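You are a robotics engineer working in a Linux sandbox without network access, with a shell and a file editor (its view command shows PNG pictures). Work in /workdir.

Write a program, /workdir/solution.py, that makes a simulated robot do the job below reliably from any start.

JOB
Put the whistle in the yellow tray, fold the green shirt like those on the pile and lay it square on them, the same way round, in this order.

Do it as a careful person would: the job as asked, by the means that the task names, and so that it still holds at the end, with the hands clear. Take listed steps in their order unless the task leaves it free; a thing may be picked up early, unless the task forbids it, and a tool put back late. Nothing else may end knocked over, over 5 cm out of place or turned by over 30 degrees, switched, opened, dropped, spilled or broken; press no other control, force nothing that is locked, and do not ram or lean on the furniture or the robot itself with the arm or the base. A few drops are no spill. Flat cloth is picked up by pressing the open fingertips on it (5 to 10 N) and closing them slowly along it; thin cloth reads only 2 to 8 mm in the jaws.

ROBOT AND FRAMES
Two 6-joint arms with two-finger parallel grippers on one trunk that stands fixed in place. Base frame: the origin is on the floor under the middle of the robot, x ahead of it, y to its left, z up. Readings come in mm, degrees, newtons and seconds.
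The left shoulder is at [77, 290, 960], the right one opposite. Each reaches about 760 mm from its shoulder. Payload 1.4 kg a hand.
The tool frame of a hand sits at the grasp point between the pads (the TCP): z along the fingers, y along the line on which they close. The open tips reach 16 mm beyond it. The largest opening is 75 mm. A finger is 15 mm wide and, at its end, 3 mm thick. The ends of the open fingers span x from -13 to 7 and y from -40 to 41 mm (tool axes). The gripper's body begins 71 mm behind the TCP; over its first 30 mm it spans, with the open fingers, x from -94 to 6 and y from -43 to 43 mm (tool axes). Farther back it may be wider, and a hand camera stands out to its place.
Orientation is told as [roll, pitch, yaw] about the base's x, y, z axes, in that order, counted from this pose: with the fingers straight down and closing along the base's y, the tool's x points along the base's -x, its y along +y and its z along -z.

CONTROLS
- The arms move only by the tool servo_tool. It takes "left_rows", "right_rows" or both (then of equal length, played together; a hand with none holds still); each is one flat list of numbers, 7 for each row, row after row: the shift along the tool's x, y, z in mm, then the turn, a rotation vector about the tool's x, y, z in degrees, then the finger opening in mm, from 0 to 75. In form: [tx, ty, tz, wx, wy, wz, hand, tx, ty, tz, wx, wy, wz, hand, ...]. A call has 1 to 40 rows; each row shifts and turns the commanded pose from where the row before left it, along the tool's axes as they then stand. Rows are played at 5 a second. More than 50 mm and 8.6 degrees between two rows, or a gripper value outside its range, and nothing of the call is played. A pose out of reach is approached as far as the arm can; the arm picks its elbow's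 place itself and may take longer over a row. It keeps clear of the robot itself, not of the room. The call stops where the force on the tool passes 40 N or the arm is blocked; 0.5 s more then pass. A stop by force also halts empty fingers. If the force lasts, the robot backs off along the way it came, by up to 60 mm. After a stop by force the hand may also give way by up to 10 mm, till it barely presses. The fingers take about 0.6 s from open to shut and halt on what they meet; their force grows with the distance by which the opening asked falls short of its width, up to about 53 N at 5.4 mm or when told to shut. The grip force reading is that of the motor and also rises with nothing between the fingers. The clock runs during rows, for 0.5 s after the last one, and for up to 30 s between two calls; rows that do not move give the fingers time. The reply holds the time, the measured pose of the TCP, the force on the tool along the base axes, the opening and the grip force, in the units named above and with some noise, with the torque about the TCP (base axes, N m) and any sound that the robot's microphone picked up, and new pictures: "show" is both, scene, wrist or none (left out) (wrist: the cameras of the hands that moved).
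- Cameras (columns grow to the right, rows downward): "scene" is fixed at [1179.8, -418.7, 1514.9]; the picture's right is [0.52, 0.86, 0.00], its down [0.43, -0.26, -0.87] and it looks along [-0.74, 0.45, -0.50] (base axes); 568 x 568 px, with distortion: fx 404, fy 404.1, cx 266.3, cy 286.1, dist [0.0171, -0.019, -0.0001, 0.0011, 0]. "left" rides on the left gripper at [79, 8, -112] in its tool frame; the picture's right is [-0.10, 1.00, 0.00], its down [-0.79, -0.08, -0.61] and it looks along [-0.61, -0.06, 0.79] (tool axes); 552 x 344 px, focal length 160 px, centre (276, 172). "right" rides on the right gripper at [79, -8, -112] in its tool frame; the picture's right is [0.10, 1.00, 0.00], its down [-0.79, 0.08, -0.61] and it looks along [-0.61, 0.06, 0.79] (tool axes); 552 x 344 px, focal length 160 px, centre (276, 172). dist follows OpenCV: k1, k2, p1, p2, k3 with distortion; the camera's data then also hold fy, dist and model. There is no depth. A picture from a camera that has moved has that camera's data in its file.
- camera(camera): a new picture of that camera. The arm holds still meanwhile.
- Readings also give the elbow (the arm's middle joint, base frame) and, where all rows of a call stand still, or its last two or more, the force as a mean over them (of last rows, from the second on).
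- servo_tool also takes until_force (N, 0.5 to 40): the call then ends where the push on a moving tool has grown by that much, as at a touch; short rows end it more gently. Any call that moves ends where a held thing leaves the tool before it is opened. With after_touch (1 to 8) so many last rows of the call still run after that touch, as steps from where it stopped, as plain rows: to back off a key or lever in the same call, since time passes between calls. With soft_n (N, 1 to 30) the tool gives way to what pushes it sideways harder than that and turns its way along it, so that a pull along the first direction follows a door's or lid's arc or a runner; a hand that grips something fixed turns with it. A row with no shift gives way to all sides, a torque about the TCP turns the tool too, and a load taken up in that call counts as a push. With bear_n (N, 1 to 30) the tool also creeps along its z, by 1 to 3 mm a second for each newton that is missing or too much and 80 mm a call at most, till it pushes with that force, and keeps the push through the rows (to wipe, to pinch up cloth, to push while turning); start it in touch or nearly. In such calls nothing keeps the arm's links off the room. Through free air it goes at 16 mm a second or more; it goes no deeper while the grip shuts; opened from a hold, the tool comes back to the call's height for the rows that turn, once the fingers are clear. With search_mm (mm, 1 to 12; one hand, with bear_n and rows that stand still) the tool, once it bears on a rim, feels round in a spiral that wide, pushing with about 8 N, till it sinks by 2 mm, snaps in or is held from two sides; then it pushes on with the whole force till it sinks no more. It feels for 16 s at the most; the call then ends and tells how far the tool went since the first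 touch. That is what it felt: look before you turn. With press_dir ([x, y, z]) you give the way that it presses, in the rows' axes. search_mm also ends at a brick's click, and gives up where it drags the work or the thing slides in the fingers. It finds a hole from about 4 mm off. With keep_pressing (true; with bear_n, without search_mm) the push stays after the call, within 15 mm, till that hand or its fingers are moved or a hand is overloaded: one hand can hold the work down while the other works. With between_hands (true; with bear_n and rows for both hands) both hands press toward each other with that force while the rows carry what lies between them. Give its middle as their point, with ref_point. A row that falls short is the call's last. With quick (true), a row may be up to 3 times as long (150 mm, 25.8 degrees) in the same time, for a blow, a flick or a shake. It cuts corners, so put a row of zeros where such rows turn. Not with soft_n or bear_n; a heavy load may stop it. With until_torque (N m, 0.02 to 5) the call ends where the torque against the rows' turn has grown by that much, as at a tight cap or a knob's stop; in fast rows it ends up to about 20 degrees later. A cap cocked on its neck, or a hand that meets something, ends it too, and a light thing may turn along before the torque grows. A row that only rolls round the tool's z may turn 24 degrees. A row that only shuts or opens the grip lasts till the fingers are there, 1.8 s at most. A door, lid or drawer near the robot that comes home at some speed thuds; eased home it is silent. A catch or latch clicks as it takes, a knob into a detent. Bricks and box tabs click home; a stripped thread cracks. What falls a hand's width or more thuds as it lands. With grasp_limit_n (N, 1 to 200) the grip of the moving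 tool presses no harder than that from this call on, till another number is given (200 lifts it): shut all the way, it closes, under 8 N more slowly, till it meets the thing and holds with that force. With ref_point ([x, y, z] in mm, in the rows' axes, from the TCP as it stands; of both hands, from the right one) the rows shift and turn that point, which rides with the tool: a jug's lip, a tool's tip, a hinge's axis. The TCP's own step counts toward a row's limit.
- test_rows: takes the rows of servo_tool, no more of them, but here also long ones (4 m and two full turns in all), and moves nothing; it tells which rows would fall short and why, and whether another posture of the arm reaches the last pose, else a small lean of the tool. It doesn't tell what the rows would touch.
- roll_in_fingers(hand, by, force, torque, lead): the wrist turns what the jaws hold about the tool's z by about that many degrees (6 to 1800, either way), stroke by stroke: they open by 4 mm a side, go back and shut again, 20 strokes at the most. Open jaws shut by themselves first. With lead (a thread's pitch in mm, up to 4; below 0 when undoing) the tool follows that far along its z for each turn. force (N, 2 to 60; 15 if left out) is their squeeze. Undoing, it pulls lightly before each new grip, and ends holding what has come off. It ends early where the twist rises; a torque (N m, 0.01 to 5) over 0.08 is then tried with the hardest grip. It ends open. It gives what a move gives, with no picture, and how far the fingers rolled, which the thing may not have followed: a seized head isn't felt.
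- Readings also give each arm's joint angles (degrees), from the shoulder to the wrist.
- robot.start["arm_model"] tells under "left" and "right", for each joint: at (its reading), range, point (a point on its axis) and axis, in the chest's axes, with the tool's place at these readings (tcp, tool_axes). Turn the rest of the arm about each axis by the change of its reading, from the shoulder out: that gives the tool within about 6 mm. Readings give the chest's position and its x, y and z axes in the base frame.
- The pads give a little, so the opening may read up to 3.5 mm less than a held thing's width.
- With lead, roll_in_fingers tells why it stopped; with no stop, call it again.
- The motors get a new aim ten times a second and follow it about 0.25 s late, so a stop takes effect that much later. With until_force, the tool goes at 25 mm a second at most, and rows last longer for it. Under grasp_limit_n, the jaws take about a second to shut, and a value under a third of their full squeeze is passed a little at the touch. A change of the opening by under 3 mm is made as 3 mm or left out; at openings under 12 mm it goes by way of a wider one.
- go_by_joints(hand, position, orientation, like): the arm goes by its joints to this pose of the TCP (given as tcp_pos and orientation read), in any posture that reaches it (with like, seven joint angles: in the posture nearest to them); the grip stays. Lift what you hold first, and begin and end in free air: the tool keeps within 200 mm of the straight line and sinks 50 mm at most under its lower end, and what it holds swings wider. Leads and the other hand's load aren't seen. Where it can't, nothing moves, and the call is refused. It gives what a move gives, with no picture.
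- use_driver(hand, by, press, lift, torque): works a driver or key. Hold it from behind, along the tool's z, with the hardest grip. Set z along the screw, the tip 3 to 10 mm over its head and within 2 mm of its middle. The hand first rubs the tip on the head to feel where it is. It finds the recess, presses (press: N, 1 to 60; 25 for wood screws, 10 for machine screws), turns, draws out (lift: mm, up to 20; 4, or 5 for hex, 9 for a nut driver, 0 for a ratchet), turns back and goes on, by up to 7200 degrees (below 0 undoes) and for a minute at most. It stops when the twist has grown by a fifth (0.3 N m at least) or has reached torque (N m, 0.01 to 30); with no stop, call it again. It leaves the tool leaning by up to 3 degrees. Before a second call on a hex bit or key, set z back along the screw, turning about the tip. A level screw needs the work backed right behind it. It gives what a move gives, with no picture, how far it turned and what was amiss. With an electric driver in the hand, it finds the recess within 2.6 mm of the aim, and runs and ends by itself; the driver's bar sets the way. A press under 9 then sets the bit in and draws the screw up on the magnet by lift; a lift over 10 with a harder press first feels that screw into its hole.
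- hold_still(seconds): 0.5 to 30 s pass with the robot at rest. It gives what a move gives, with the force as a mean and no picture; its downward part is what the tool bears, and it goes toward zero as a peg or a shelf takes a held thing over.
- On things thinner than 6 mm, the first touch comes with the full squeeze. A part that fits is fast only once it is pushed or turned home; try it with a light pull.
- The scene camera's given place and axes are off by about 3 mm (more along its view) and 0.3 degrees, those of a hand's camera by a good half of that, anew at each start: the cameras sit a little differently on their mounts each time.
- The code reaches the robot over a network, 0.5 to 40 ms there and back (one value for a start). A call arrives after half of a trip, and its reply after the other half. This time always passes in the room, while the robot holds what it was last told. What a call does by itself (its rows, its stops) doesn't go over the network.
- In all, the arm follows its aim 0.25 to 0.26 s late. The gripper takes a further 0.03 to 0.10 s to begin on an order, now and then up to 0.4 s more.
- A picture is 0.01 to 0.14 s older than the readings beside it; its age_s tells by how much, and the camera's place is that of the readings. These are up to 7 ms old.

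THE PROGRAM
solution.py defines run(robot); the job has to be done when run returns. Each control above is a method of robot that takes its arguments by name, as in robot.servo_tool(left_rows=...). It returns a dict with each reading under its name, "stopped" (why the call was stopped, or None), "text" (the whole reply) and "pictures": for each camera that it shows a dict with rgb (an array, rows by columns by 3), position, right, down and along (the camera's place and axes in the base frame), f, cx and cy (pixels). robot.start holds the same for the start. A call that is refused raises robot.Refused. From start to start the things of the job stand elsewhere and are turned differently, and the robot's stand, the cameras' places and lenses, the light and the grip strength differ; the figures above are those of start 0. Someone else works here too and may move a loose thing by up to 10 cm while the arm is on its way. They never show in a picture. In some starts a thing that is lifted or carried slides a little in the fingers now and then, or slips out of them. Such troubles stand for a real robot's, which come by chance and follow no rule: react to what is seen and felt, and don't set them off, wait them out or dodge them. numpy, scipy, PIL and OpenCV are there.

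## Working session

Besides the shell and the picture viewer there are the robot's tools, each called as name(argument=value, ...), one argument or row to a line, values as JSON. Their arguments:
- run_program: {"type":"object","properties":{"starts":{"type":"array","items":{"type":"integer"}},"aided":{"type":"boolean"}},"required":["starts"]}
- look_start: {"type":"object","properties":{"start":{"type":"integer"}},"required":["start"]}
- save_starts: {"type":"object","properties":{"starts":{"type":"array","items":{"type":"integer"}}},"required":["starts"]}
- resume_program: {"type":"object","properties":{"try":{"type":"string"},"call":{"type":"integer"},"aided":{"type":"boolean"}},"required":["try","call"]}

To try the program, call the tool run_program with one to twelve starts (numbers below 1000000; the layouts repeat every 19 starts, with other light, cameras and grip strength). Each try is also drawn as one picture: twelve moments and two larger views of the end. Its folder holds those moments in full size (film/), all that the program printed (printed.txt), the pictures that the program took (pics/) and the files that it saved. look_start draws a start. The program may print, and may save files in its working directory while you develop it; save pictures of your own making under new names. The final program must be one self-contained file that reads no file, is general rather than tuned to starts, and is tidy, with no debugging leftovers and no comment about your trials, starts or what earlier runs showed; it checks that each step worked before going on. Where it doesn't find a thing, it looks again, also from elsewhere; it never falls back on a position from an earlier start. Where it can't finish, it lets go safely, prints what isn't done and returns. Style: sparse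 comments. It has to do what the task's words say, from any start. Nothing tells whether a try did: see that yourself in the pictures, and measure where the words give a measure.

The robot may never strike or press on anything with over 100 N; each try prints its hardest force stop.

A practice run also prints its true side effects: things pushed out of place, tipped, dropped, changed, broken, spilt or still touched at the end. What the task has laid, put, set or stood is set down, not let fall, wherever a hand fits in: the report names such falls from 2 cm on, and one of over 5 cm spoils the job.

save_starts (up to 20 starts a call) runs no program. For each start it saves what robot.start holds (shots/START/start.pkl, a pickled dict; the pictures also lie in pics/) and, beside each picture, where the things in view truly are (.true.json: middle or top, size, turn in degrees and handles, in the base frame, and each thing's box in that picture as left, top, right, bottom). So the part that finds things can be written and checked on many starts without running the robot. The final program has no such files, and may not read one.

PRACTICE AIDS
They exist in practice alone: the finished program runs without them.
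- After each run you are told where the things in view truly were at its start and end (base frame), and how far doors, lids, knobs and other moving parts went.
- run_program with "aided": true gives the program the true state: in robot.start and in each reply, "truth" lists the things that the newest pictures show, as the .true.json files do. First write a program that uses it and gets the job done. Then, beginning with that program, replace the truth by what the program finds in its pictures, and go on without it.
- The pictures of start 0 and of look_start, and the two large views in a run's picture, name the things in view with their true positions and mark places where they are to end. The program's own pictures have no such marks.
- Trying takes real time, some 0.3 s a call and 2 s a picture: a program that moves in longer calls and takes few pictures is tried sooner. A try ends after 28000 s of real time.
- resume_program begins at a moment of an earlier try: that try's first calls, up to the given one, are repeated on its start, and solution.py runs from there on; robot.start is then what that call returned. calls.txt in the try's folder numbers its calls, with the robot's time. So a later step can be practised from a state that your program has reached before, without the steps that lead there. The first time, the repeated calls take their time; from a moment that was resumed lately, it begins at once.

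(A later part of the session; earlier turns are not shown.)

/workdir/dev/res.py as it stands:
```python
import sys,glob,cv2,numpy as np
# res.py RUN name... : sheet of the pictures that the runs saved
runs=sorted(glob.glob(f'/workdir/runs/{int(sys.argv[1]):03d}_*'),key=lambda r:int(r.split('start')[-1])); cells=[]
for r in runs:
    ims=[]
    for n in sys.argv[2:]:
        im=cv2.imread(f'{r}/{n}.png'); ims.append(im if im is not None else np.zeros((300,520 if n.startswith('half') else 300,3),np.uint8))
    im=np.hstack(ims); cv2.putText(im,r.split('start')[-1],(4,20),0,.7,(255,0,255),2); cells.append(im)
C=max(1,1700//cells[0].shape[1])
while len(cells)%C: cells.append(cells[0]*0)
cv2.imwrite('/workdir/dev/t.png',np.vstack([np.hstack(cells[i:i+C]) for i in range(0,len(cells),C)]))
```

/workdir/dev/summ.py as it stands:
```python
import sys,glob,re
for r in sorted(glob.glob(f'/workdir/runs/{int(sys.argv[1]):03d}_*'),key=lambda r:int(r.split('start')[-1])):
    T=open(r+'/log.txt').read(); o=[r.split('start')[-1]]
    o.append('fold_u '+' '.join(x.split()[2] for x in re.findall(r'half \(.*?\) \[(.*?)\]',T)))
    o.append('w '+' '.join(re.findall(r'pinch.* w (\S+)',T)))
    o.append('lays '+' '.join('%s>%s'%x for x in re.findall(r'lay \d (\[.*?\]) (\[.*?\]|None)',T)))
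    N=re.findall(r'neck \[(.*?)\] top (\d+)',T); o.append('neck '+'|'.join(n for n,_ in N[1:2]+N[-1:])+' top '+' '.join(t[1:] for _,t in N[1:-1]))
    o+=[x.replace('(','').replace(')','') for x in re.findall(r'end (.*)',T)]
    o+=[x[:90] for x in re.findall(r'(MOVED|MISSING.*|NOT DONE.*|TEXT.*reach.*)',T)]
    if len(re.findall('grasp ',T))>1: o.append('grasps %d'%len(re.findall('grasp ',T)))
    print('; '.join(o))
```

run_program(
  starts=[33,53,55,56,57,58,59,61,62,63,64,68],
  aided=true,
)

```text
start 33: the program ran to its end; ended at 208 s after 88 calls; force stops 0; side effects: none; picture: runs/017_start33/film.png
truly, at the start (base frame, mm): whistle middle [552.0, -174.0, 749.0], turned -25.0 degrees; tray top [540.0, -295.0, 744.0], turned -78.0 degrees; green soccer shirt middle [434.0, 140.0, 742.0], its own corners (two of the hem, then the upper outer ends) [[220.0, 278.0, 742.0], [238.0, -22.0, 742.0], [548.0, -83.0, 743.0], [521.0, 376.0, 743.0]], the middle of its top edge [614.0, 151.0, 742.0], 100% lying open; folded red soccer shirt middle [315.0, -189.0, 770.0], turned -89.0 degrees; folded blue soccer shirt middle [322.0, -196.0, 750.0], turned -92.0 degrees; yellow tray middle [540.0, -295.0, 753.0], turned -78.0 degrees
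truly, at the end (base frame, mm): whistle middle [542.0, -291.0, 753.0], turned -23.0 degrees; tray top [540.0, -295.0, 744.0], turned -78.0 degrees; green soccer shirt middle [301.0, -189.0, 794.0], its own corners (two of the hem, then the upper outer ends) [[386.0, -118.0, 782.0], [386.0, -201.0, 782.0], [332.0, -190.0, 782.0], [305.0, -198.0, 792.0]], the middle of its top edge [393.0, -194.0, 790.0], 29% lying open; bar drawing middle [360.0, 680.0, 876.0], its own corners [[238.0, 807.0, 876.0], [267.0, 530.0, 877.0], [482.0, 553.0, 876.0], [453.0, 830.0, 876.0]], 100% lying open; bar unit top drawer middle [382.0, 680.0, 793.0], slid to 0.0 (shut 0.0, open 420.0); folded red soccer shirt middle [315.0, -189.0, 770.0], turned -89.0 degrees; folded blue soccer shirt middle [322.0, -196.0, 750.0], turned -92.0 degrees; yellow tray middle [540.0, -295.0, 753.0], turned -78.0 degrees; work gloves middle [626.0, 678.0, 889.0], turned -82.0 degrees
truly, parts that move: bar unit top drawer slides from 0 (shut) to 420 (open) mm: 0 at the start, 0 to 0 on the way, 0 at the end; bar unit second drawer slides from 0 (shut) to 420 (open) mm: 0 at the start, 0 to 0 on the way, 0 at the end

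start 53: the program ran to its end; ended at 226 s after 94 calls; force stops 0; side effects: none; picture: runs/017_start53/film.png
truly, at the start (base frame, mm): whistle middle [508.0, -174.0, 749.0], turned 76.0 degrees; tray top [629.0, -235.0, 744.0], turned -67.0 degrees; green soccer shirt middle [403.0, 101.0, 742.0], its own corners (two of the hem, then the upper outer ends) [[196.0, 249.0, 742.0], [200.0, -52.0, 743.0], [507.0, -128.0, 743.0], [500.0, 333.0, 743.0]], the middle of its top edge [583.0, 104.0, 742.0], 100% lying open; folded red soccer shirt middle [273.0, -266.0, 770.0], turned -96.0 degrees; folded blue soccer shirt middle [278.0, -273.0, 750.0], turned -98.0 degrees
truly, at the end (base frame, mm): whistle middle [632.0, -242.0, 753.0], turned 20.0 degrees; tray top [629.0, -235.0, 744.0], turned -67.0 degrees; green soccer shirt middle [268.0, -266.0, 793.0], its own corners (two of the hem, then the upper outer ends) [[367.0, -234.0, 782.0], [346.0, -300.0, 782.0], [314.0, -285.0, 782.0], [272.0, -286.0, 798.0]], the middle of its top edge [363.0, -274.0, 788.0], 29% lying open; folded red soccer shirt middle [273.0, -266.0, 770.0], turned -96.0 degrees; folded blue soccer shirt middle [278.0, -273.0, 750.0], turned -98.0 degrees; bar drawing middle [310.0, 680.0, 876.0], its own corners [[188.0, 807.0, 876.0], [217.0, 530.0, 877.0], [432.0, 553.0, 876.0], [403.0, 830.0, 876.0]], 100% lying open; bar unit top drawer middle [332.0, 680.0, 793.0], slid to 0.0 (shut 0.0, open 420.0); bar unit second drawer middle [329.0, 680.0, 653.0], slid to 0.0 (shut 0.0, open 420.0); work gloves middle [576.0, 678.0, 889.0], turned -82.0 degrees; yellow tray middle [629.0, -235.0, 753.0], turned -67.0 degrees
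truly, parts that move: bar unit top drawer slides from 0 (shut) to 420 (open) mm: 0 at the start, 0 to 0 on the way, 0 at the end; bar unit second drawer slides from 0 (shut) to 420 (open) mm: 0 at the start, 0 to 0 on the way, 0 at the end

start 55: the program ran to its end; ended at 209 s after 88 calls; force stops 0; side effects: none; picture: runs/017_start55/film.png
truly, at the start (base frame, mm): whistle middle [543.0, -62.0, 749.0], turned -63.0 degrees; tray top [563.0, -209.0, 744.0], turned -81.0 degrees; green soccer shirt middle [394.0, 225.0, 742.0], its own corners (two of the hem, then the upper outer ends) [[183.0, 368.0, 742.0], [195.0, 67.0, 742.0], [503.0, -1.0, 743.0], [486.0, 459.0, 743.0]], the middle of its top edge [574.0, 232.0, 742.0], 100% lying open; folded red soccer shirt middle [301.0, -177.0, 770.0], turned -91.0 degrees; folded blue soccer shirt middle [307.0, -183.0, 750.0], turned -93.0 degrees; yellow tray middle [563.0, -209.0, 753.0], turned -81.0 degrees
truly, at the end (base frame, mm): whistle middle [550.0, -206.0, 753.0], turned -46.0 degrees; tray top [563.0, -209.0, 744.0], turned -81.0 degrees; green soccer shirt middle [289.0, -170.0, 795.0], its own corners (two of the hem, then the upper outer ends) [[390.0, -126.0, 782.0], [372.0, -182.0, 782.0], [329.0, -157.0, 782.0], [283.0, -187.0, 798.0]], the middle of its top edge [381.0, -174.0, 796.0], 28% lying open; folded red soccer shirt middle [301.0, -177.0, 770.0], turned -91.0 degrees; folded blue soccer shirt middle [307.0, -183.0, 750.0], turned -93.0 degrees; bar drawing middle [310.0, 780.0, 876.0], its own corners [[188.0, 907.0, 876.0], [217.0, 630.0, 877.0], [432.0, 653.0, 876.0], [403.0, 930.0, 876.0]], 100% lying open; bar unit top drawer middle [332.0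, 780.0, 793.0], slid to 0.0 (shut 0.0, open 420.0); yellow tray middle [563.0, -209.0, 753.0], turned -81.0 degrees
truly, parts that move: bar unit top drawer slides from 0 (shut) to 420 (open) mm: 0 at the start, 0 to 0 on the way, 0 at the end; bar unit second drawer slides from 0 (shut) to 420 (open) mm: 0 at the start, 0 to 0 on the way, 0 at the end

start 56: the program ran to its end; ended at 218 s after 93 calls; force stops 0; side effects: none; picture: runs/017_start56/film.png
truly, at the start (base frame, mm): whistle middle [634.0, -24.0, 749.0], turned 161.0 degrees; tray top [540.0, -261.0, 744.0], turned -92.0 degrees; green soccer shirt middle [404.0, 185.0, 742.0], its own corners (two of the hem, then the upper outer ends) [[166.0, 273.0, 742.0], [249.0, -16.0, 742.0], [565.0, -8.0, 743.0], [438.0, 434.0, 743.0]], the middle of its top edge [578.0, 235.0, 742.0], 100% lying open; folded red soccer shirt middle [313.0, -219.0, 770.0], turned -90.0 degrees; folded blue soccer shirt middle [319.0, -225.0, 750.0], turned -93.0 degrees; yellow tray middle [540.0, -261.0, 753.0], turned -92.0 degrees
truly, at the end (base frame, mm): whistle middle [537.0, -258.0, 753.0], turned -161.0 degrees; tray top [540.0, -261.0, 744.0], turned -92.0 degrees; green soccer shirt middle [304.0, -223.0, 794.0], its own corners (two of the hem, then the upper outer ends) [[399.0, -170.0, 782.0], [373.0, -219.0, 782.0], [357.0, -229.0, 782.0], [293.0, -226.0, 782.0]], the middle of its top edge [402.0, -226.0, 789.0], 30% lying open; folded red soccer shirt middle [313.0, -219.0, 770.0], turned -90.0 degrees; folded blue soccer shirt middle [319.0, -225.0, 750.0], turned -93.0 degrees; bar drawing middle [310.0, 730.0, 876.0], its own corners [[188.0, 857.0, 876.0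], [217.0, 580.0, 877.0], [432.0, 603.0, 876.0], [403.0, 880.0, 876.0]], 100% lying open; bar unit top drawer middle [332.0, 730.0, 793.0], slid to 0.0 (shut 0.0, open 420.0); yellow tray middle [540.0, -261.0, 753.0], turned -92.0 degrees; work gloves middle [576.0, 728.0, 889.0], turned -82.0 degrees
truly, parts that move: bar unit top drawer slides from 0 (shut) to 420 (open) mm: 0 at the start, 0 to 0 on the way, 0 at the end; bar unit second drawer slides from 0 (shut) to 420 (open) mm: 0 at the start, 0 to 0 on the way, 0 at the end

start 57: the program ran to its end; ended at 244 s after 105 calls; force stops 0; side effects: none; picture: runs/017_start57/film.png
truly, at the start (base frame, mm): whistle middle [573.0, -120.0, 749.0], turned -167.0 degrees; tray top [574.0, -224.0, 744.0], turned -87.0 degrees; green soccer shirt middle [415.0, 237.0, 742.0], its own corners (two of the hem, then the upper outer ends) [[222.0, 402.0, 742.0], [199.0, 102.0, 742.0], [498.0, 0.0, 743.0], [533.0, 459.0, 743.0]], the middle of its top edge [594.0, 223.0, 742.0], 100% lying open; folded red soccer shirt middle [301.0, -147.0, 770.0], turned -85.0 degrees; folded blue soccer shirt middle [308.0, -152.0, 750.0], turned -87.0 degrees; yellow tray middle [574.0, -224.0, 753.0], turned -87.0 degrees
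truly, at the end (base frame, mm): whistle middle [575.0, -218.0, 753.0], turned -175.0 degrees; tray top [574.0, -224.0, 744.0], turned -87.0 degrees; green soccer shirt middle [294.0, -141.0, 795.0], its own corners (two of the hem, then the upper outer ends) [[381.0, -83.0, 782.0], [383.0, -157.0, 782.0], [344.0, -133.0, 782.0], [293.0, -150.0, 786.0]], the middle of its top edge [388.0, -133.0, 796.0], 27% lying open; folded red soccer shirt middle [301.0, -147.0, 770.0], turned -85.0 degrees; folded blue soccer shirt middle [308.0, -152.0, 750.0], turned -87.0 degrees; bar drawing middle [310.0, 780.0, 876.0], its own corners [[188.0, 907.0, 876.0], [217.0, 630.0, 877.0], [432.0, 653.0, 876.0], [403.0, 930.0, 876.0]], 100% lying open; bar unit top drawer middle [332.0, 780.0, 793.0], slid to 0.0 (shut 0.0, open 420.0); yellow tray middle [574.0, -224.0, 753.0], turned -87.0 degrees
truly, parts that move: bar unit top drawer slides from 0 (shut) to 420 (open) mm: 0 at the start, 0 to 0 on the way, 0 at the end; bar unit second drawer slides from 0 (shut) to 420 (open) mm: 0 at the start, 0 to 0 on the way, 0 at the end

start 58: the program ran to its end; ended at 210 s after 89 calls; force stops 0; side effects: none; picture: runs/017_start58/film.png
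truly, at the start (base frame, mm): whistle middle [591.0, -101.0, 749.0], turned -58.0 degrees; tray top [515.0, -239.0, 744.0], turned -91.0 degrees; green soccer shirt middle [387.0, 200.0, 742.0], its own corners (two of the hem, then the upper outer ends) [[186.0, 356.0, 742.0], [178.0, 55.0, 742.0], [482.0, -33.0, 743.0], [494.0, 427.0, 743.0]], the middle of its top edge [567.0, 195.0, 742.0], 100% lying open; folded red soccer shirt middle [284.0, -223.0, 770.0], turned -83.0 degrees; folded blue soccer shirt middle [291.0, -226.0, 750.0], turned -86.0 degrees; yellow tray middle [515.0, -239.0, 753.0], turned -91.0 degrees
truly, at the end (base frame, mm): whistle middle [506.0, -233.0, 753.0], turned -70.0 degrees; tray top [515.0, -239.0, 744.0], turned -91.0 degrees; green soccer shirt middle [275.0, -227.0, 795.0], its own corners (two of the hem, then the upper outer ends) [[369.0, -144.0, 778.0], [358.0, -226.0, 782.0], [308.0, -229.0, 782.0], [286.0, -229.0, 787.0]], the middle of its top edge [365.0, -218.0, 793.0], 28% lying open; folded red soccer shirt middle [284.0, -223.0, 770.0], turned -83.0 degrees; folded blue soccer shirt middle [291.0, -226.0, 750.0], turned -86.0 degrees; bar drawing middle [310.0, 730.0, 876.0], its own corners [[188.0, 857.0, 876.0], [217.0, 580.0, 877.0], [432.0, 603.0, 876.0], [403.0, 880.0, 876.0]], 100% lying open; bar unit top drawer middle [332.0, 730.0, 793.0], slid to 0.0 (shut 0.0, open 420.0); yellow tray middle [515.0, -239.0, 753.0], turned -91.0 degrees; work gloves middle [576.0, 728.0, 889.0], turned -82.0 degrees
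truly, parts that move: bar unit top drawer slides from 0 (shut) to 420 (open) mm: 0 at the start, 0 to 0 on the way, 0 at the end; bar unit second drawer slides from 0 (shut) to 420 (open) mm: 0 at the start, 0 to 0 on the way, 0 at the end

start 59: the program ran to its end; ended at 211 s after 93 calls; force stops 0; side effects: none; picture: runs/017_start59/film.png
truly, at the start (base frame, mm): whistle middle [489.0, -19.0, 749.0], turned -124.0 degrees; tray top [575.0, -148.0, 744.0], turned -73.0 degrees; green soccer shirt middle [375.0, 297.0, 742.0], its own corners (two of the hem, then the upper outer ends) [[169.0, 446.0, 742.0], [171.0, 145.0, 742.0], [478.0, 68.0, 743.0], [474.0, 528.0, 743.0]], the middle of its top edge [555.0, 299.0, 742.0], 100% lying open; folded red soccer shirt middle [296.0, -81.0, 770.0], turned -106.0 degrees; folded blue soccer shirt middle [297.0, -90.0, 750.0], turned -109.0 degrees; yellow tray middle [575.0, -148.0, 753.0], turned -73.0 degrees
truly, at the end (base frame, mm): whistle middle [572.0, -146.0, 753.0], turned -158.0 degrees; tray top [575.0, -148.0, 744.0], turned -73.0 degrees; green soccer shirt middle [291.0, -87.0, 794.0], its own corners (two of the hem, then the upper outer ends) [[386.0, -86.0, 782.0], [363.0, -129.0, 782.0], [334.0, -98.0, 782.0], [285.0, -109.0, 795.0]], the middle of its top edge [386.0, -108.0, 794.0], 29% lying open; folded red soccer shirt middle [296.0, -81.0, 770.0], turned -106.0 degrees; folded blue soccer shirt middle [297.0, -90.0, 750.0], turned -109.0 degrees; bar drawing middle [310.0, 830.0, 876.0], its own corners [[188.0, 957.0, 876.0], [217.0, 680.0, 877.0], [432.0, 703.0, 876.0], [403.0, 980.0, 876.0]], 100% lying open; bar unit top drawer middle [332.0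, 830.0, 793.0], slid to 0.0 (shut 0.0, open 420.0); yellow tray middle [575.0, -148.0, 753.0], turned -73.0 degrees
truly, parts that move: bar unit top drawer slides from 0 (shut) to 420 (open) mm: 0 at the start, 0 to 0 on the way, 0 at the end

start 61: the program ran to its end; ended at 216 s after 93 calls; force stops 0; side effects: none; picture: runs/017_start61/film.png
truly, at the start (base frame, mm): whistle middle [529.0, -203.0, 749.0], turned 38.0 degrees; tray top [568.0, -321.0, 744.0], turned -84.0 degrees; green soccer shirt middle [422.0, 163.0, 742.0], its own corners (two of the hem, then the upper outer ends) [[199.0, 285.0, 742.0], [239.0, -14.0, 742.0], [552.0, -52.0, 743.0], [491.0, 404.0, 743.0]], the middle of its top edge [600.0, 186.0, 742.0], 100% lying open; folded red soccer shirt middle [354.0, -232.0, 770.0], turned -86.0 degrees; folded blue soccer shirt middle [361.0, -237.0, 750.0], turned -88.0 degrees; yellow tray middle [568.0, -321.0, 753.0], turned -84.0 degrees
truly, at the end (base frame, mm): whistle middle [570.0, -325.0, 753.0], turned 17.0 degrees; tray top [568.0, -321.0, 744.0], turned -84.0 degrees; green soccer shirt middle [342.0, -228.0, 794.0], its own corners (two of the hem, then the upper outer ends) [[441.0, -174.0, 782.0], [419.0, -229.0, 782.0], [371.0, -216.0, 782.0], [328.0, -235.0, 790.0]], the middle of its top edge [433.0, -230.0, 789.0], 28% lying open; bar drawing middle [360.0, 680.0, 876.0], its own corners [[238.0, 807.0, 876.0], [267.0, 530.0, 877.0], [482.0, 553.0, 876.0], [453.0, 830.0, 876.0]], 100% lying open; folded red soccer shirt middle [354.0, -232.0, 770.0], turned -86.0 degrees; folded blue soccer shirt middle [361.0, -237.0, 750.0], turned -88.0 degrees; bar unit top drawer middle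 [382.0, 680.0, 793.0], slid to 0.0 (shut 0.0, open 420.0); yellow tray middle [568.0, -321.0, 753.0], turned -84.0 degrees; bar unit second drawer middle [379.0, 680.0, 653.0], slid to 0.0 (shut 0.0, open 420.0); work gloves middle [626.0, 678.0, 889.0], turned -82.0 degrees
truly, parts that move: bar unit top drawer slides from 0 (shut) to 420 (open) mm: 0 at the start, 0 to 0 on the way, 0 at the end; bar unit second drawer slides from 0 (shut) to 420 (open) mm: 0 at the start, 0 to 0 on the way, 0 at the end

start 62: the program ran to its end; ended at 207 s after 89 calls; force stops 0; side effects: none; picture: runs/017_start62/film.png
truly, at the start (base frame, mm): whistle middle [586.0, -102.0, 749.0], turned -101.0 degrees; tray top [552.0, -244.0, 744.0], turned -86.0 degrees; green soccer shirt middle [401.0, 193.0, 742.0], its own corners (two of the hem, then the upper outer ends) [[198.0, 347.0, 742.0], [193.0, 46.0, 742.0], [498.0, -39.0, 743.0], [506.0, 421.0, 743.0]], the middle of its top edge [581.0, 190.0, 742.0], 100% lying open; folded red soccer shirt middle [299.0, -187.0, 770.0], turned -96.0 degrees; folded blue soccer shirt middle [304.0, -194.0, 750.0], turned -98.0 degrees; yellow tray middle [552.0, -244.0, 753.0], turned -86.0 degrees
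truly, at the end (base frame, mm): whistle middle [549.0, -234.0, 753.0], turned -101.0 degrees; tray top [552.0, -244.0, 744.0], turned -86.0 degrees; green soccer shirt middle [289.0, -180.0, 794.0], its own corners (two of the hem, then the upper outer ends) [[386.0, -156.0, 782.0], [373.0, -204.0, 782.0], [342.0, -176.0, 783.0], [272.0, -196.0, 800.0]], the middle of its top edge [380.0, -188.0, 795.0], 28% lying open; folded red soccer shirt middle [299.0, -187.0, 770.0], turned -96.0 degrees; bar drawing middle [310.0, 730.0, 876.0], its own corners [[188.0, 857.0, 876.0], [217.0, 580.0, 877.0], [432.0, 603.0, 876.0], [403.0, 880.0, 876.0]], 100% lying open; folded blue soccer shirt middle [304.0, -194.0, 750.0], turned -98.0 degrees; bar unit top drawer middle [332.0, 730.0, 793.0], slid to 0.0 (shut 0.0, open 420.0); yellow tray middle [552.0, -244.0, 753.0], turned -86.0 degrees; work gloves middle [576.0, 728.0, 889.0], turned -82.0 degrees
truly, parts that move: bar unit top drawer slides from 0 (shut) to 420 (open) mm: 0 at the start, 0 to 0 on the way, 0 at the end; bar unit second drawer slides from 0 (shut) to 420 (open) mm: 0 at the start, 0 to 0 on the way, 0 at the end

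start 63: the program ran to its end; ended at 207 s after 89 calls; force stops 0; side effects: none; picture: runs/017_start63/film.png
truly, at the start (base frame, mm): whistle middle [392.0, -68.0, 749.0], turned -157.0 degrees; tray top [584.0, -145.0, 744.0], turned -117.0 degrees; green soccer shirt middle [396.0, 194.0, 742.0], its own corners (two of the hem, then the upper outer ends) [[182.0, 332.0, 742.0], [200.0, 32.0, 742.0], [510.0, -29.0, 743.0], [483.0, 430.0, 743.0]], the middle of its top edge [576.0, 205.0, 742.0], 100% lying open; folded red soccer shirt middle [284.0, -210.0, 770.0], turned -86.0 degrees; folded blue soccer shirt middle [292.0, -216.0, 750.0], turned -89.0 degrees; yellow tray middle [584.0, -145.0, 753.0], turned -117.0 degrees
truly, at the end (base frame, mm): whistle middle [584.0, -142.0, 753.0], turned -166.0 degrees; tray top [584.0, -145.0, 744.0], turned -117.0 degrees; green soccer shirt middle [277.0, -207.0, 792.0], its own corners (two of the hem, then the upper outer ends) [[363.0, -162.0, 782.0], [369.0, -238.0, 782.0], [329.0, -219.0, 782.0], [273.0, -230.0, 785.0]], the middle of its top edge [372.0, -192.0, 788.0], 29% lying open; folded red soccer shirt middle [285.0, -210.0, 770.0], turned -86.0 degrees; folded blue soccer shirt middle [292.0, -216.0, 750.0], turned -89.0 degrees; bar drawing middle [310.0, 730.0, 876.0], its own corners [[188.0, 857.0, 876.0], [217.0, 580.0, 877.0], [432.0, 603.0, 876.0], [403.0, 880.0, 876.0]], 100% lying open; bar unit top drawer middle [332.0, 730.0, 793.0], slid to 0.0 (shut 0.0, open 420.0); bar unit second drawer middle [329.0, 730.0, 653.0], slid to 0.0 (shut 0.0, open 420.0); work gloves middle [576.0, 728.0, 889.0], turned -82.0 degrees
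truly, parts that move: bar unit top drawer slides from 0 (shut) to 420 (open) mm: 0 at the start, 0 to 0 on the way, 0 at the end; bar unit second drawer slides from 0 (shut) to 420 (open) mm: 0 at the start, 0 to 0 on the way, 0 at the end

start 64: the program ran to its end; ended at 224 s after 94 calls; force stops 0; side effects: none; picture: runs/017_start64/film.png
truly, at the start (base frame, mm): whistle middle [488.0, -174.0, 749.0], turned -104.0 degrees; tray top [604.0, -303.0, 744.0], turned -79.0 degrees; green soccer shirt middle [434.0, 131.0, 742.0], its own corners (two of the hem, then the upper outer ends) [[221.0, 271.0, 742.0], [237.0, -30.0, 742.0], [547.0, -93.0, 743.0], [523.0, 366.0, 743.0]], the middle of its top edge [614.0, 141.0, 742.0], 100% lying open; folded red soccer shirt middle [311.0, -252.0, 770.0], turned -86.0 degrees; folded blue soccer shirt middle [318.0, -257.0, 750.0], turned -88.0 degrees; yellow tray middle [604.0, -303.0, 753.0], turned -79.0 degrees
truly, at the end (base frame, mm): whistle middle [601.0, -303.0, 753.0], turned -157.0 degrees; tray top [604.0, -303.0, 744.0], turned -79.0 degrees; green soccer shirt middle [299.0, -252.0, 794.0], its own corners (two of the hem, then the upper outer ends) [[397.0, -185.0, 781.0], [372.0, -251.0, 782.0], [329.0, -239.0, 782.0], [289.0, -266.0, 797.0]], the middle of its top edge [390.0, -238.0, 787.0], 29% lying open; folded red soccer shirt middle [311.0, -252.0, 770.0], turned -86.0 degrees; bar drawing middle [310.0, 680.0, 876.0], its own corners [[188.0, 807.0, 876.0], [217.0, 530.0, 877.0], [432.0, 553.0, 876.0], [403.0, 830.0, 876.0]], 100% lying open; folded blue soccer shirt middle [318.0, -257.0, 750.0], turned -88.0 degrees; bar unit top drawer middle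 [332.0, 680.0, 793.0], slid to 0.0 (shut 0.0, open 420.0); work gloves middle [576.0, 678.0, 889.0], turned -82.0 degrees; yellow tray middle [604.0, -303.0, 753.0], turned -79.0 degrees
truly, parts that move: bar unit top drawer slides from 0 (shut) to 420 (open) mm: 0 at the start, 0 to 0 on the way, 0 at the end; bar unit second drawer slides from 0 (shut) to 420 (open) mm: 0 at the start, 0 to 0 on the way, 0 at the end; orbital sander switch slides from 0 (shut) to 13 (open) mm: 0 at the start, 0 to 0 on the way, 0 at the end

start 68: the program ran to its end; ended at 209 s after 88 calls; force stops 0; side effects: none; picture: runs/017_start68/film.png
truly, at the start (base frame, mm): whistle middle [589.0, 6.0, 749.0], turned -17.0 degrees; tray top [538.0, -165.0, 744.0], turned -78.0 degrees; green soccer shirt middle [399.0, 286.0, 742.0], its own corners (two of the hem, then the upper outer ends) [[186.0, 426.0, 742.0], [202.0, 125.0, 742.0], [512.0, 62.0, 743.0], [488.0, 521.0, 743.0]], the middle of its top edge [579.0, 296.0, 742.0], 100% lying open; folded red soccer shirt middle [297.0, -85.0, 770.0], turned -94.0 degrees; folded blue soccer shirt middle [302.0, -92.0, 750.0], turned -96.0 degrees; yellow tray middle [538.0, -165.0, 753.0], turned -78.0 degrees
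truly, at the end (base frame, mm): whistle middle [531.0, -167.0, 753.0], turned 19.0 degrees; tray top [538.0, -165.0, 744.0], turned -78.0 degrees; green soccer shirt middle [288.0, -76.0, 795.0], its own corners (two of the hem, then the upper outer ends) [[375.0, -33.0, 782.0], [363.0, -83.0, 782.0], [319.0, -62.0, 782.0], [322.0, -84.0, 791.0]], the middle of its top edge [376.0, -91.0, 789.0], 29% lying open; folded red soccer shirt middle [297.0, -85.0, 770.0], turned -94.0 degrees; folded blue soccer shirt middle [302.0, -92.0, 750.0], turned -96.0 degrees; bar drawing middle [310.0, 830.0, 876.0], its own corners [[188.0, 957.0, 876.0], [217.0, 680.0, 877.0], [432.0, 703.0, 876.0], [403.0, 980.0, 876.0]], 100% lying open; yellow tray middle [538.0, -165.0, 753.0], turned -78.0 degrees; bar unit top drawer middle [332.0, 830.0, 793.0], slid to 0.0 (shut 0.0, open 420.0)
truly, parts that move: bar unit top drawer slides from 0 (shut) to 420 (open) mm: 0 at the start, 0 to 0 on the way, 0 at the end; bar unit second drawer slides from 0 (shut) to 420 (open) mm: 0 at the start, 0 to 0 on the way, 0 at the end
```

```bash
cd /workdir/dev && python summ.py 17; python res.py 17 end 2>/dev/null; ls /workdir /workdir/dev; wc -l *.py
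```

```text
33; fold_u -54; w 4.0 4.4 7.0 7.7; lays [-8 2]>[25 17] [-41 -24]>[1 -5]; neck 79 -3|78 -6 top 26 26 24 20 17; [-109 -104] [89 91] [198 195] [-48, -3], -3.0
53; fold_u -53; w 3.8 3.1 6.3 4.9; lays [-8 2]>[21 24] [-38 -31]>[-17 2] [-17 -30]>[-5 -6]; neck 90 6|90 1 top 31 21 25 25 25 16; [-95 -104] [107 92] [202 196] [-32, -10], 3.0; TEXT right hand out of reach, approached as far as the arm can: row 10 (row 10: the arm wo
55; fold_u -51; w 4.8 4.8 7.0 5.9; lays [-8 2]>[10 3] [-21 -3]>[4 3]; neck 78 12|80 4 top 35 30 30 29 17; [-105 -91] [95 97] [200 188] [-45, 6], -2.0; TEXT right hand out of reach, approached as far as the arm can: row 14 (row 14: the arm wo
56; fold_u -57; w 4.3 4.3 6.5 4.7; lays [-8 2]>[24 14] [-40 -19]>[-2 12] [-38 -32]>[-8 -0]; neck 89 -4|89 -7 top 25 21 21 20 21 18; [-105 -100] [102 98] [206 198] [-40, -6], -1.9999999999999991
57; fold_u -54; w 2.9 4.7 7.6 4.7; lays [-8 2]>[8 17] [-21 -20]>[-3 7] [-19 -28]>[-27 -15] [16 -5]>[14 13]; neck 86 9|88 6 top 23 29 23 27 26 25 16; [-95 -77] [112 101] [207 178] [-35, -8], 4.000000000000002; MISSING ['pile']; MISSING ['pile']; TEXT right hand out of reach, approached as far as the arm can: row 12 (row 12: the arm wo
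58; fold_u -50; w 3.8 4.1 7.0 7.3; lays [-8 2]>[27 26] [-40 -30]>[-5 5]; neck 83 3|81 -5 top 34 26 26 25 23; [-109 -96] [96 92] [204 189] [-48, 1], -4.999999999999998; TEXT right hand out of reach, approached as far as the arm can: row 10 (row 10: the arm wo
59; fold_u -53; w 3.9 3.1 6.2 5.1; lays [-8 2]>[-10 2] [3 1]>[14 3] [-14 -5]>[-4 -9]; neck 92 1|94 -1 top 24 32 31 28 29 17; [-93 -110] [107 80] [199 191] [-32, -8], 2.0
61; fold_u -55; w 4.8 4.4 5.8 5.1; lays [-8 2]>[1 1] [-9 1]>[5 8] [-16 -10]>[-5 6]; neck 81 5|79 -4 top 34 32 32 28 28 20; [-106 -94] [93 103] [199 197] [-43, -1], -1.0
62; fold_u -54; w 5.3 4.7 7.5 8.1; lays [-8 2]>[7 6] [-17 -6]>[2 -0]; neck 81 14|81 7 top 30 33 33 33 19; [-105 -97] [91 96] [196 193] [-42, -1], 2.0; TEXT left hand out of reach, approached as far as the arm can: row 4 (row 4: the arm would
63; fold_u -55; w 3.4 3.0 7.8 7.0; lays [-8 2]>[28 26] [-41 -29]>[-4 -3]; neck 88 19|88 12 top 26 23 22 22 13; [-99 -94] [100 97] [199 190] [-35, -1], 0.0; TEXT right hand out of reach, approached as far as the arm can: row 12 (row 12: the arm wo
64; fold_u -52; w 4.3 4.0 6.5 5.0; lays [-8 2]>[17 6] [-30 -9]>[5 -1]; neck 77 10|80 8 top 26 30 30 30 18; [-97 -99] [99 94] [196 193] [-38, -3], 4.0; grasps 2
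68; fold_u -55; w 4.2 3.1 6.6 6.6; lays [-8 2]>[-24 1] [21 6]>[0 5]; neck 81 -0|79 -0 top 23 26 25 25 18; [-107 -88] [93 101] [200 189] [-47, 2], -2.0; TEXT right hand out of reach, approached as far as the arm can: row 10 (row 10: the arm wo
/workdir:
dev
pics
runs
shots
solution.py
start0

/workdir/dev:
arms.py
arms012.py
arms013.py
avg.py
base.py
bot.py
cal.py
dbg.py
e1.py
e2.py
e3.py
e4.py
e5.py
e6.py
e7.py
e8.py
e9.py
fake.py
feas.py
fitcol.py
geo.py
grid.py
job.py
job012.py
job013.py
job016.py
kin.py
lay.py
lib.py
m0.png
m1.png
m2.png
m3.png
mk.sh
plan.py
res.py
see.py
see012.py
see013.py
sheet.py
summ.py
t.png
t1.png
t2.png
t3.png
tcal.py
tilt.py
tsee.py
twh.py
util.py
var.py
   250 arms.py
   204 arms012.py
   219 arms013.py
    23 avg.py
   149 base.py
    98 bot.py
    36 cal.py
    45 dbg.py
    20 e1.py
    37 e2.py
    25 e3.py
    26 e4.py
    58 e5.py
    31 e6.py
    27 e7.py
    33 e8.py
    14 e9.py
    48 fake.py
    19 feas.py
    49 fitcol.py
    68 geo.py
    27 grid.py
   388 job.py
   217 job012.py
   356 job013.py
   381 job016.py
    39 kin.py
     7 lay.py
    26 lib.py
    68 plan.py
    11 res.py
   191 see.py
   175 see012.py
   202 see013.py
    22 sheet.py
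    11 summ.py
    19 tcal.py
    19 tilt.py
    12 tsee.py
     6 twh.py
    20 util.py
    13 var.py
  3689 total
```

View /workdir/dev/t.png

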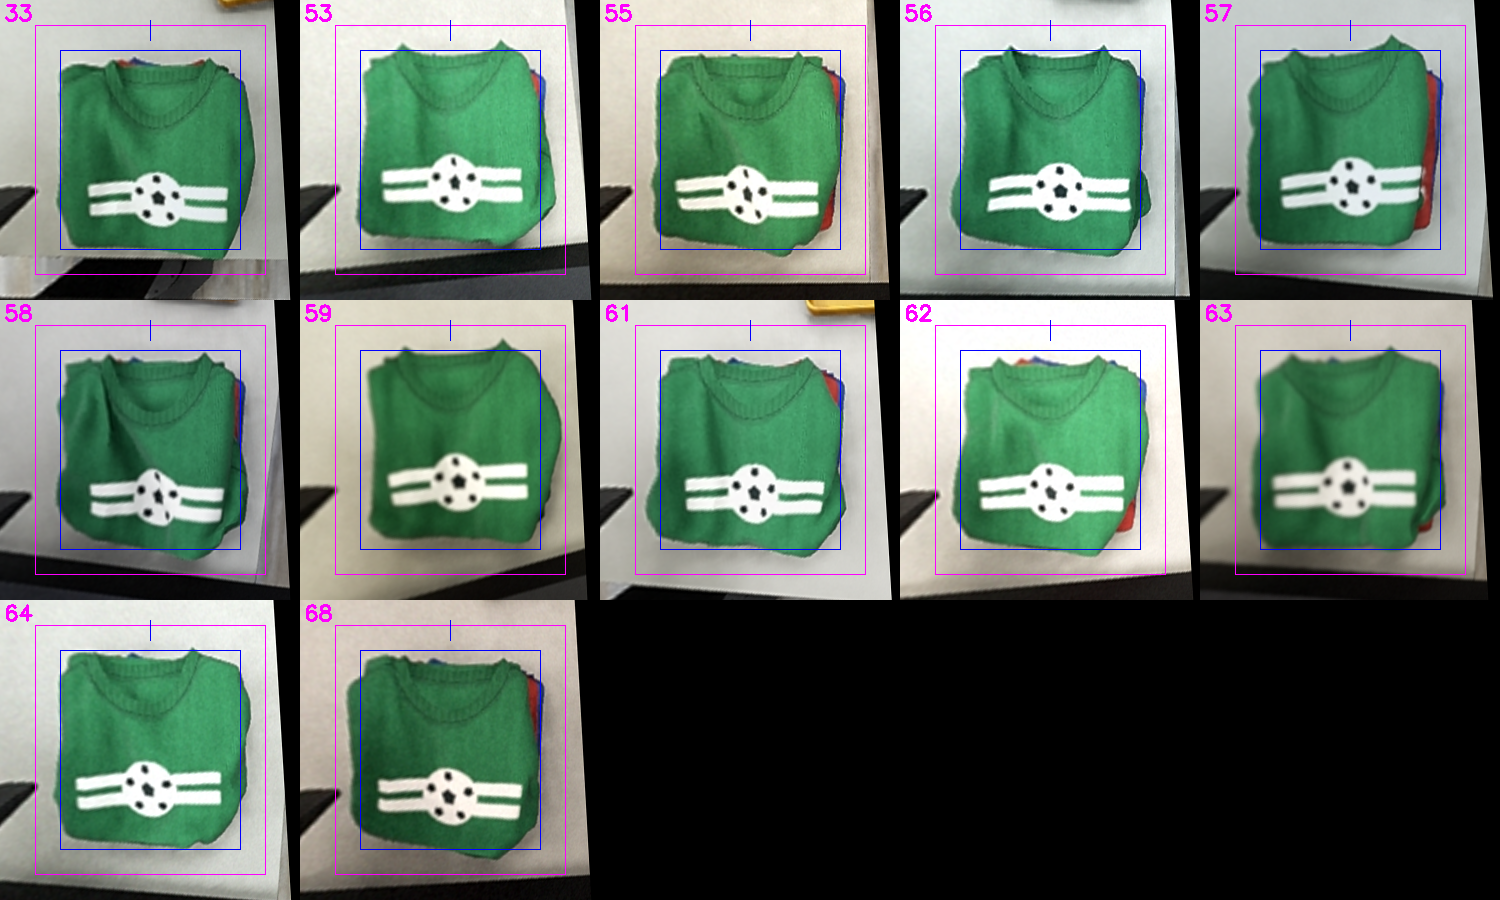

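```bash
cd /workdir/dev && cat geo.py see.py
```

```text
import numpy as np
import cv2
from scipy import ndimage
from scipy.optimize import least_squares, minimize
from scipy.spatial.transform import Rotation

L, R = 'left', 'right'
HANDS = (L, R)
OTHER = {L: R, R: L}
UP = np.array([0, 0, 1.])
DOWNWARD = np.diag([-1., 1, -1])
TABLE, RIM, PILE_TOP = 740, 766, 780


class Trouble(Exception):
    pass


def dot(a, b):
    return (a * b).sum(-1)


def norm(a):
    return np.sqrt(dot(a, a))


def unit(a):
    return a / np.maximum(norm(a), 1e-9)[..., None]


def wrap(a):
    return (a + 180) % 360 - 180


def heading(a):
    return np.array([np.cos(np.radians(a)), np.sin(np.radians(a))])


def bearing(d):
    return np.degrees(np.arctan2(d[1], d[0]))


def matrix(w):
    return Rotation.from_rotvec(w, degrees=True).as_matrix()


def rotvec(m):
    return Rotation.from_matrix(m).as_rotvec(degrees=True)


class Pose:
    """A place and heading on the table: u runs ahead, v to the left."""

    def __init__(self, at, yaw, fit=1.):
        self.at, self.yaw, self.fit = np.array(at, float), float(yaw), fit
        self.axes = np.array([heading(yaw), heading(yaw + 90)])

    def __call__(self, u, v, z=None):
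        p = self.at + np.array([u, v]) @ self.axes
        return p if z is None else np.append(p, z)

    def local(self, p):
        return (p - self.at) @ self.axes.T

    def moved(self, u, v, turn=0):
        return Pose(self(u, v), self.yaw + turn, self.fit)


# ---------------------------------------------------------------- seeing

CELL = 2.
GRID = np.dstack(np.meshgrid(np.arange(80, 780, CELL), np.arange(-500, 620, CELL), indexing='ij'))


def mirrored(half, shift=0):
    return np.array(half + [(u, -v) for u, v in half[::-1]]) + [0, shift]


def emblem(u=0, v=0):
    ball = 31 * heading(np.arange(0, 360, 20)).T
    return [p + [u, v] for p in (ball, mirrored([(6, 73), (20, 73)]), mirrored([(-20, 73), (-6, 73)]))]


class Model:
    """A coloured outline with pale cut-outs at height z; its sides narrow by taper over their depth."""

    def __init__(self, colour, z, least_fit, solid, cut=(), depth=0, taper=0):
        self.colour, self.z, self.least_fit = colour, z, least_fit
        self.solid, self.cut, self.depth, self.taper = solid, cut, depth, taper

    def kernel(self, yaw, foot):
        n = int((max(norm(p).max() for p in self.solid) + norm(foot)) / CELL) + 15
        mask, axes = np.zeros((2 * n + 1, 2 * n + 1), np.uint8), Pose((0, 0), yaw).axes
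        solid = [(1 - t * self.taper) * p @ axes + t * foot for p in self.solid for t in np.linspace(0, 1, 1 + self.depth // 3)]
        for polygons, value in ((solid, 255), ([p @ axes for p in self.cut], 0)):
            for p in polygons:
                cv2.fillPoly(mask, [np.int32((p / CELL + n)[:, ::-1] * 16)], value, cv2.LINE_AA, 4)
        mask = np.float32(mask) / 255
        k = mask - cv2.GaussianBlur(mask, (0, 0), 5)
        return k / (k * (2 * mask - 1)).sum()

    def match(self, score, yaws, near=None, foot=np.zeros(2)):
        """foot: how far the thing's foot appears shifted against its top."""
        def best(yaw):
            fit = cv2.filter2D(score, -1, self.kernel(yaw, foot), borderType=cv2.BORDER_CONSTANT)
            if near is not None:
                fit[norm(GRID - near) > 150] = -1
            i = np.unravel_index(fit.argmax(), fit.shape)
            return Pose(GRID[i], yaw, float(fit[i]))

        pose, step = max(map(best, yaws), key=lambda p: p.fit), yaws[1] - yaws[0]
        while step > 1:
            step /= 2
            pose = max(pose, best(pose.yaw - step), best(pose.yaw + step), key=lambda p: p.fit)
        return pose

    def outline(self, pose, eye):
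        """Points of the silhouette as seen from the eye, and their outward normals."""
        corners = pose.at + self.solid[0] @ pose.axes
        sense = np.sign(cv2.contourArea(np.float32(corners), True))
        points, normals = [], []
        for a, b in zip(corners, np.roll(corners, -1, 0)):
            d = unit(b - a)
            normal = sense * np.array([d[1], -d[0]])
            for t in np.arange(8, norm(b - a) - 4, 8):
                top = a + t * d
                foot = top + self.taper * (pose.at - top)
                outer = normal @ (foot - top + (eye[:2] - foot) * self.depth / (eye[2] - self.z + self.depth)) > 0
                points.append([*foot, self.z - self.depth] if outer else [*top, self.z])
                normals.append(normal)
        return np.array(points), np.array(normals)


# The shirt's origin is the middle of its emblem, and u runs toward the collar.
SHIRT = Model('green', TABLE + 3, .4,
              [mirrored([(-252, 150), (-20, 150), (-38, 186), (48, 234), (147, 50), (134, 20)])], emblem())
PILE = Model('red', PILE_TOP - 1, .2,
             [mirrored([(-91, 70), (-80, 80), (70, 86), (100, 50), (90, 20)], -4)], emblem(-41, -4), depth=12)
TRAY = Model('yellow', RIM, .35, [mirrored([(-54, 47), (-47, 54), (47, 54), (54, 47)])], depth=26, taper=.17)
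EMBLEM = Model('pale', None, .3, emblem())


def blobs(mask):
    labels, _ = ndimage.label(mask)
    return [labels == i + 1 for i in np.argsort(-np.bincount(labels.ravel())[1:])[:8]]


class View:
    """A picture, laid out as maps of level planes. gain turns the robot's errors into the camera's shift and turn."""

    def __init__(self, picture, gain=np.zeros((6, 24)), errors=np.zeros(24)):
        self.picture, self.gain = picture, gain
        self.correct(gain @ errors)
        rgb = self.plane(TABLE)[(abs(GRID - [440, 50]) < [240, 350]).all(-1)]
        grey = rgb[(rgb.min(1) > .72 * rgb.max(1)) & (rgb.max(1) > 90)]
        self.white = np.median(grey, 0) if len(grey) > 200 else np.full(3, 200, np.float32)

    def correct(self, error):
        p = self.picture
        self.eye = p['position'] + error[:3]
        self.axes = np.array([p['right'], p['down'], p['along']]) @ matrix(error[3:]).T

    def pixels(self, points):
        p = self.picture
        x, y, z = np.moveaxis((points - self.eye) @ self.axes.T, -1, 0)
        x, y = x / np.maximum(z, 1), y / np.maximum(z, 1)
        k1, k2, p1, p2, k3 = p.get('dist', np.zeros(5))
        r = np.minimum(x * x + y * y, 3)
        k = 1 + k1 * r + k2 * r ** 2 + k3 * r ** 3
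        x, y = x * k + 2 * p1 * x * y + p2 * (r + 2 * x * x), y * k + p1 * (r + 2 * y * y) + 2 * p2 * x * y
        return np.float32(np.stack([p['f'] * x + p['cx'], p.get('fy', p['f']) * y + p['cy']], -1).clip(-99, 9999))

    def plane(self, z):
        pixels = self.pixels(np.dstack([GRID, np.full(GRID.shape[:2], z)]))
        return np.float32(cv2.remap(np.ascontiguousarray(self.picture['rgb']), pixels, None, cv2.INTER_CUBIC))

    def colours(self, z):
        def over(a, b, half):
            return np.clip((a - b) / (a + b + .06) / half - .5, 0, 1)

        r, g, b = np.moveaxis(cv2.GaussianBlur(self.plane(z), (0, 0), .6) / self.white, -1, 0)
        maps = {'green': np.minimum(over(g, r, .15), over(g, b, .06)),
                'red': over(r, g, .18) * (r - g > 2 * (g - b)),
                'pink': over(r, g, .09) * (r - g > 2 * (g - b)),
                'yellow': over(g, b, .22) * (g - b > .9 * (r - g)) * (r > .95 * g),
                'blue': np.minimum(over(b, r, .15), over(b, g, .1))}
        maps['pale'] = (1 - np.max([m for k, m in maps.items() if k != 'pink'], 0)) * np.clip(g / .2 - 1.3, 0, 1)
        return {name: np.float32(m) for name, m in maps.items()}

    def moved_to(self, p, z, to):
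        """Where a point seen at height z lies if it is truly at another height."""
        return p + (self.eye[:2] - p) * (to - z) / (self.eye[2] - z)

    def find(self, model, near=None):
        maps = self.colours(model.z)
        score = maps[model.colour] - maps['pale'] - maps['blue']
        pose = model.match(score, np.arange(0, 90, 15) if model is TRAY else np.arange(-56, 57, 7), near)
        if model.depth:
            foot = self.moved_to(pose.at, model.z - model.depth, model.z) - pose.at
            pose = model.match(score, pose.yaw + np.arange(-8, 9, 4), pose.at, foot)
        return pose if pose.fit > model.least_fit else None

    def emblem(self, z, guess):
        maps = self.colours(z)
        inside = ndimage.binary_fill_holes(ndimage.binary_closing(maps['green'] > .5, iterations=6))
        pose = EMBLEM.match(maps['pale'] * inside - maps['green'], guess.yaw + np.arange(-40, 41, 8), guess.at)
        return pose if pose.fit > EMBLEM.least_fit else None

    def edges(self, z, frame, across, along):
        """The shirt's near and far edges at each v of across, and its right and left edges at each u of along."""
        green = ndimage.binary_closing(ndimage.binary_opening(self.colours(z)['green'] > .5, iterations=2), iterations=6)
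        u, v = frame.local(GRID[green & (norm(GRID - frame.at) < 300)]).T

        def spans(a, b, places):
            strips = [a[abs(b - at) < 6] for at in places]
            return np.array([(s.min(), s.max()) if len(s) else (0, 0) for s in strips]).T

        return (*spans(u, v, across), *spans(v, u, along))

    def whistle(self, pile, near=None):
        """The middle of its barrel, headed along the mouthpiece."""
        z, found = TABLE + 14, []
        maps = self.colours(z)
        ground = np.minimum(1, maps['pale'] + maps['yellow'] + maps['green'])
        free = GRID[..., 0] > 170
        for level in (PILE_TOP, PILE_TOP - 16):
            free &= (abs(pile.local(self.moved_to(GRID, z, level))) > [104, 96]).any(-1)
        for blob in blobs(ndimage.binary_closing(maps['pink'] > .5, iterations=2) & free):
            cells, depth = GRID[blob], ndimage.distance_transform_edt(blob)
            middle, area = cells.mean(0), len(cells) * CELL ** 2
            if not 400 < area < 3500 or depth.max() * CELL < 7 or (near is not None and norm(middle - near) > 130):
                continue
            around = ndimage.binary_dilation(blob, iterations=7) & ~blob
            fit = maps['red'][blob].mean() * ground[around].mean() * np.exp(-np.log(area / 1100) ** 2 / 2)
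            barrel = GRID[depth > depth.max() - .8].mean(0)
            axis = np.linalg.eigh(np.cov(cells.T))[1][:, 1]
            axis = axis if axis @ (middle - barrel) > 0 else -axis
            found.append(Pose(barrel, bearing(axis), fit))
        return max((p for p in found if p.fit > .2), key=lambda p: p.fit, default=None)

    def edge_rays(self, model, pose, reach):
        """Rays to the edges within reach of a thing's outline, with the outline's points and normals in its frame."""
        t, maps = np.arange(-reach - 6, reach + 7.), self.colours(model.z)
        true, n = model.outline(pose, self.eye)
        p = self.moved_to(true[:, :2], true[:, 2:], model.z)
        cells = np.moveaxis((p[:, None] + t[:, None] * n[:, None] - GRID[0, 0]) / CELL, -1, 0)
        inner, outer = (ndimage.uniform_filter1d(ndimage.map_coordinates(m, cells, order=1), 7)
                        for m in (maps[model.colour], maps['pale'] + maps['blue']))
        step, s = inner[:, :-6] * outer[:, 6:], t[3:-3]
        edge = np.c_[p + s[(step * (1 - .3 * abs(s) / reach)).argmax(1), None] * n, np.full(len(p), model.z)]
        found = np.c_[unit(edge - self.eye) @ self.axes.T, pose.local(true[:, :2]), true[:, 2], n @ pose.axes.T]
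        return np.split(found[step.max(1) > .5], [3, 6], 1)

    def misses(self, pose, rays, points, normals):
        """By about how many pixels such rays miss the outline."""
        d = rays @ self.axes
        length = (points[:, 2] - self.eye[2]) / d[:, 2]
        hits = pose.local(self.eye[:2] + length[:, None] * d[:, :2])
        return dot(hits - points[:, :2], normals) * self.picture['f'] / length
```

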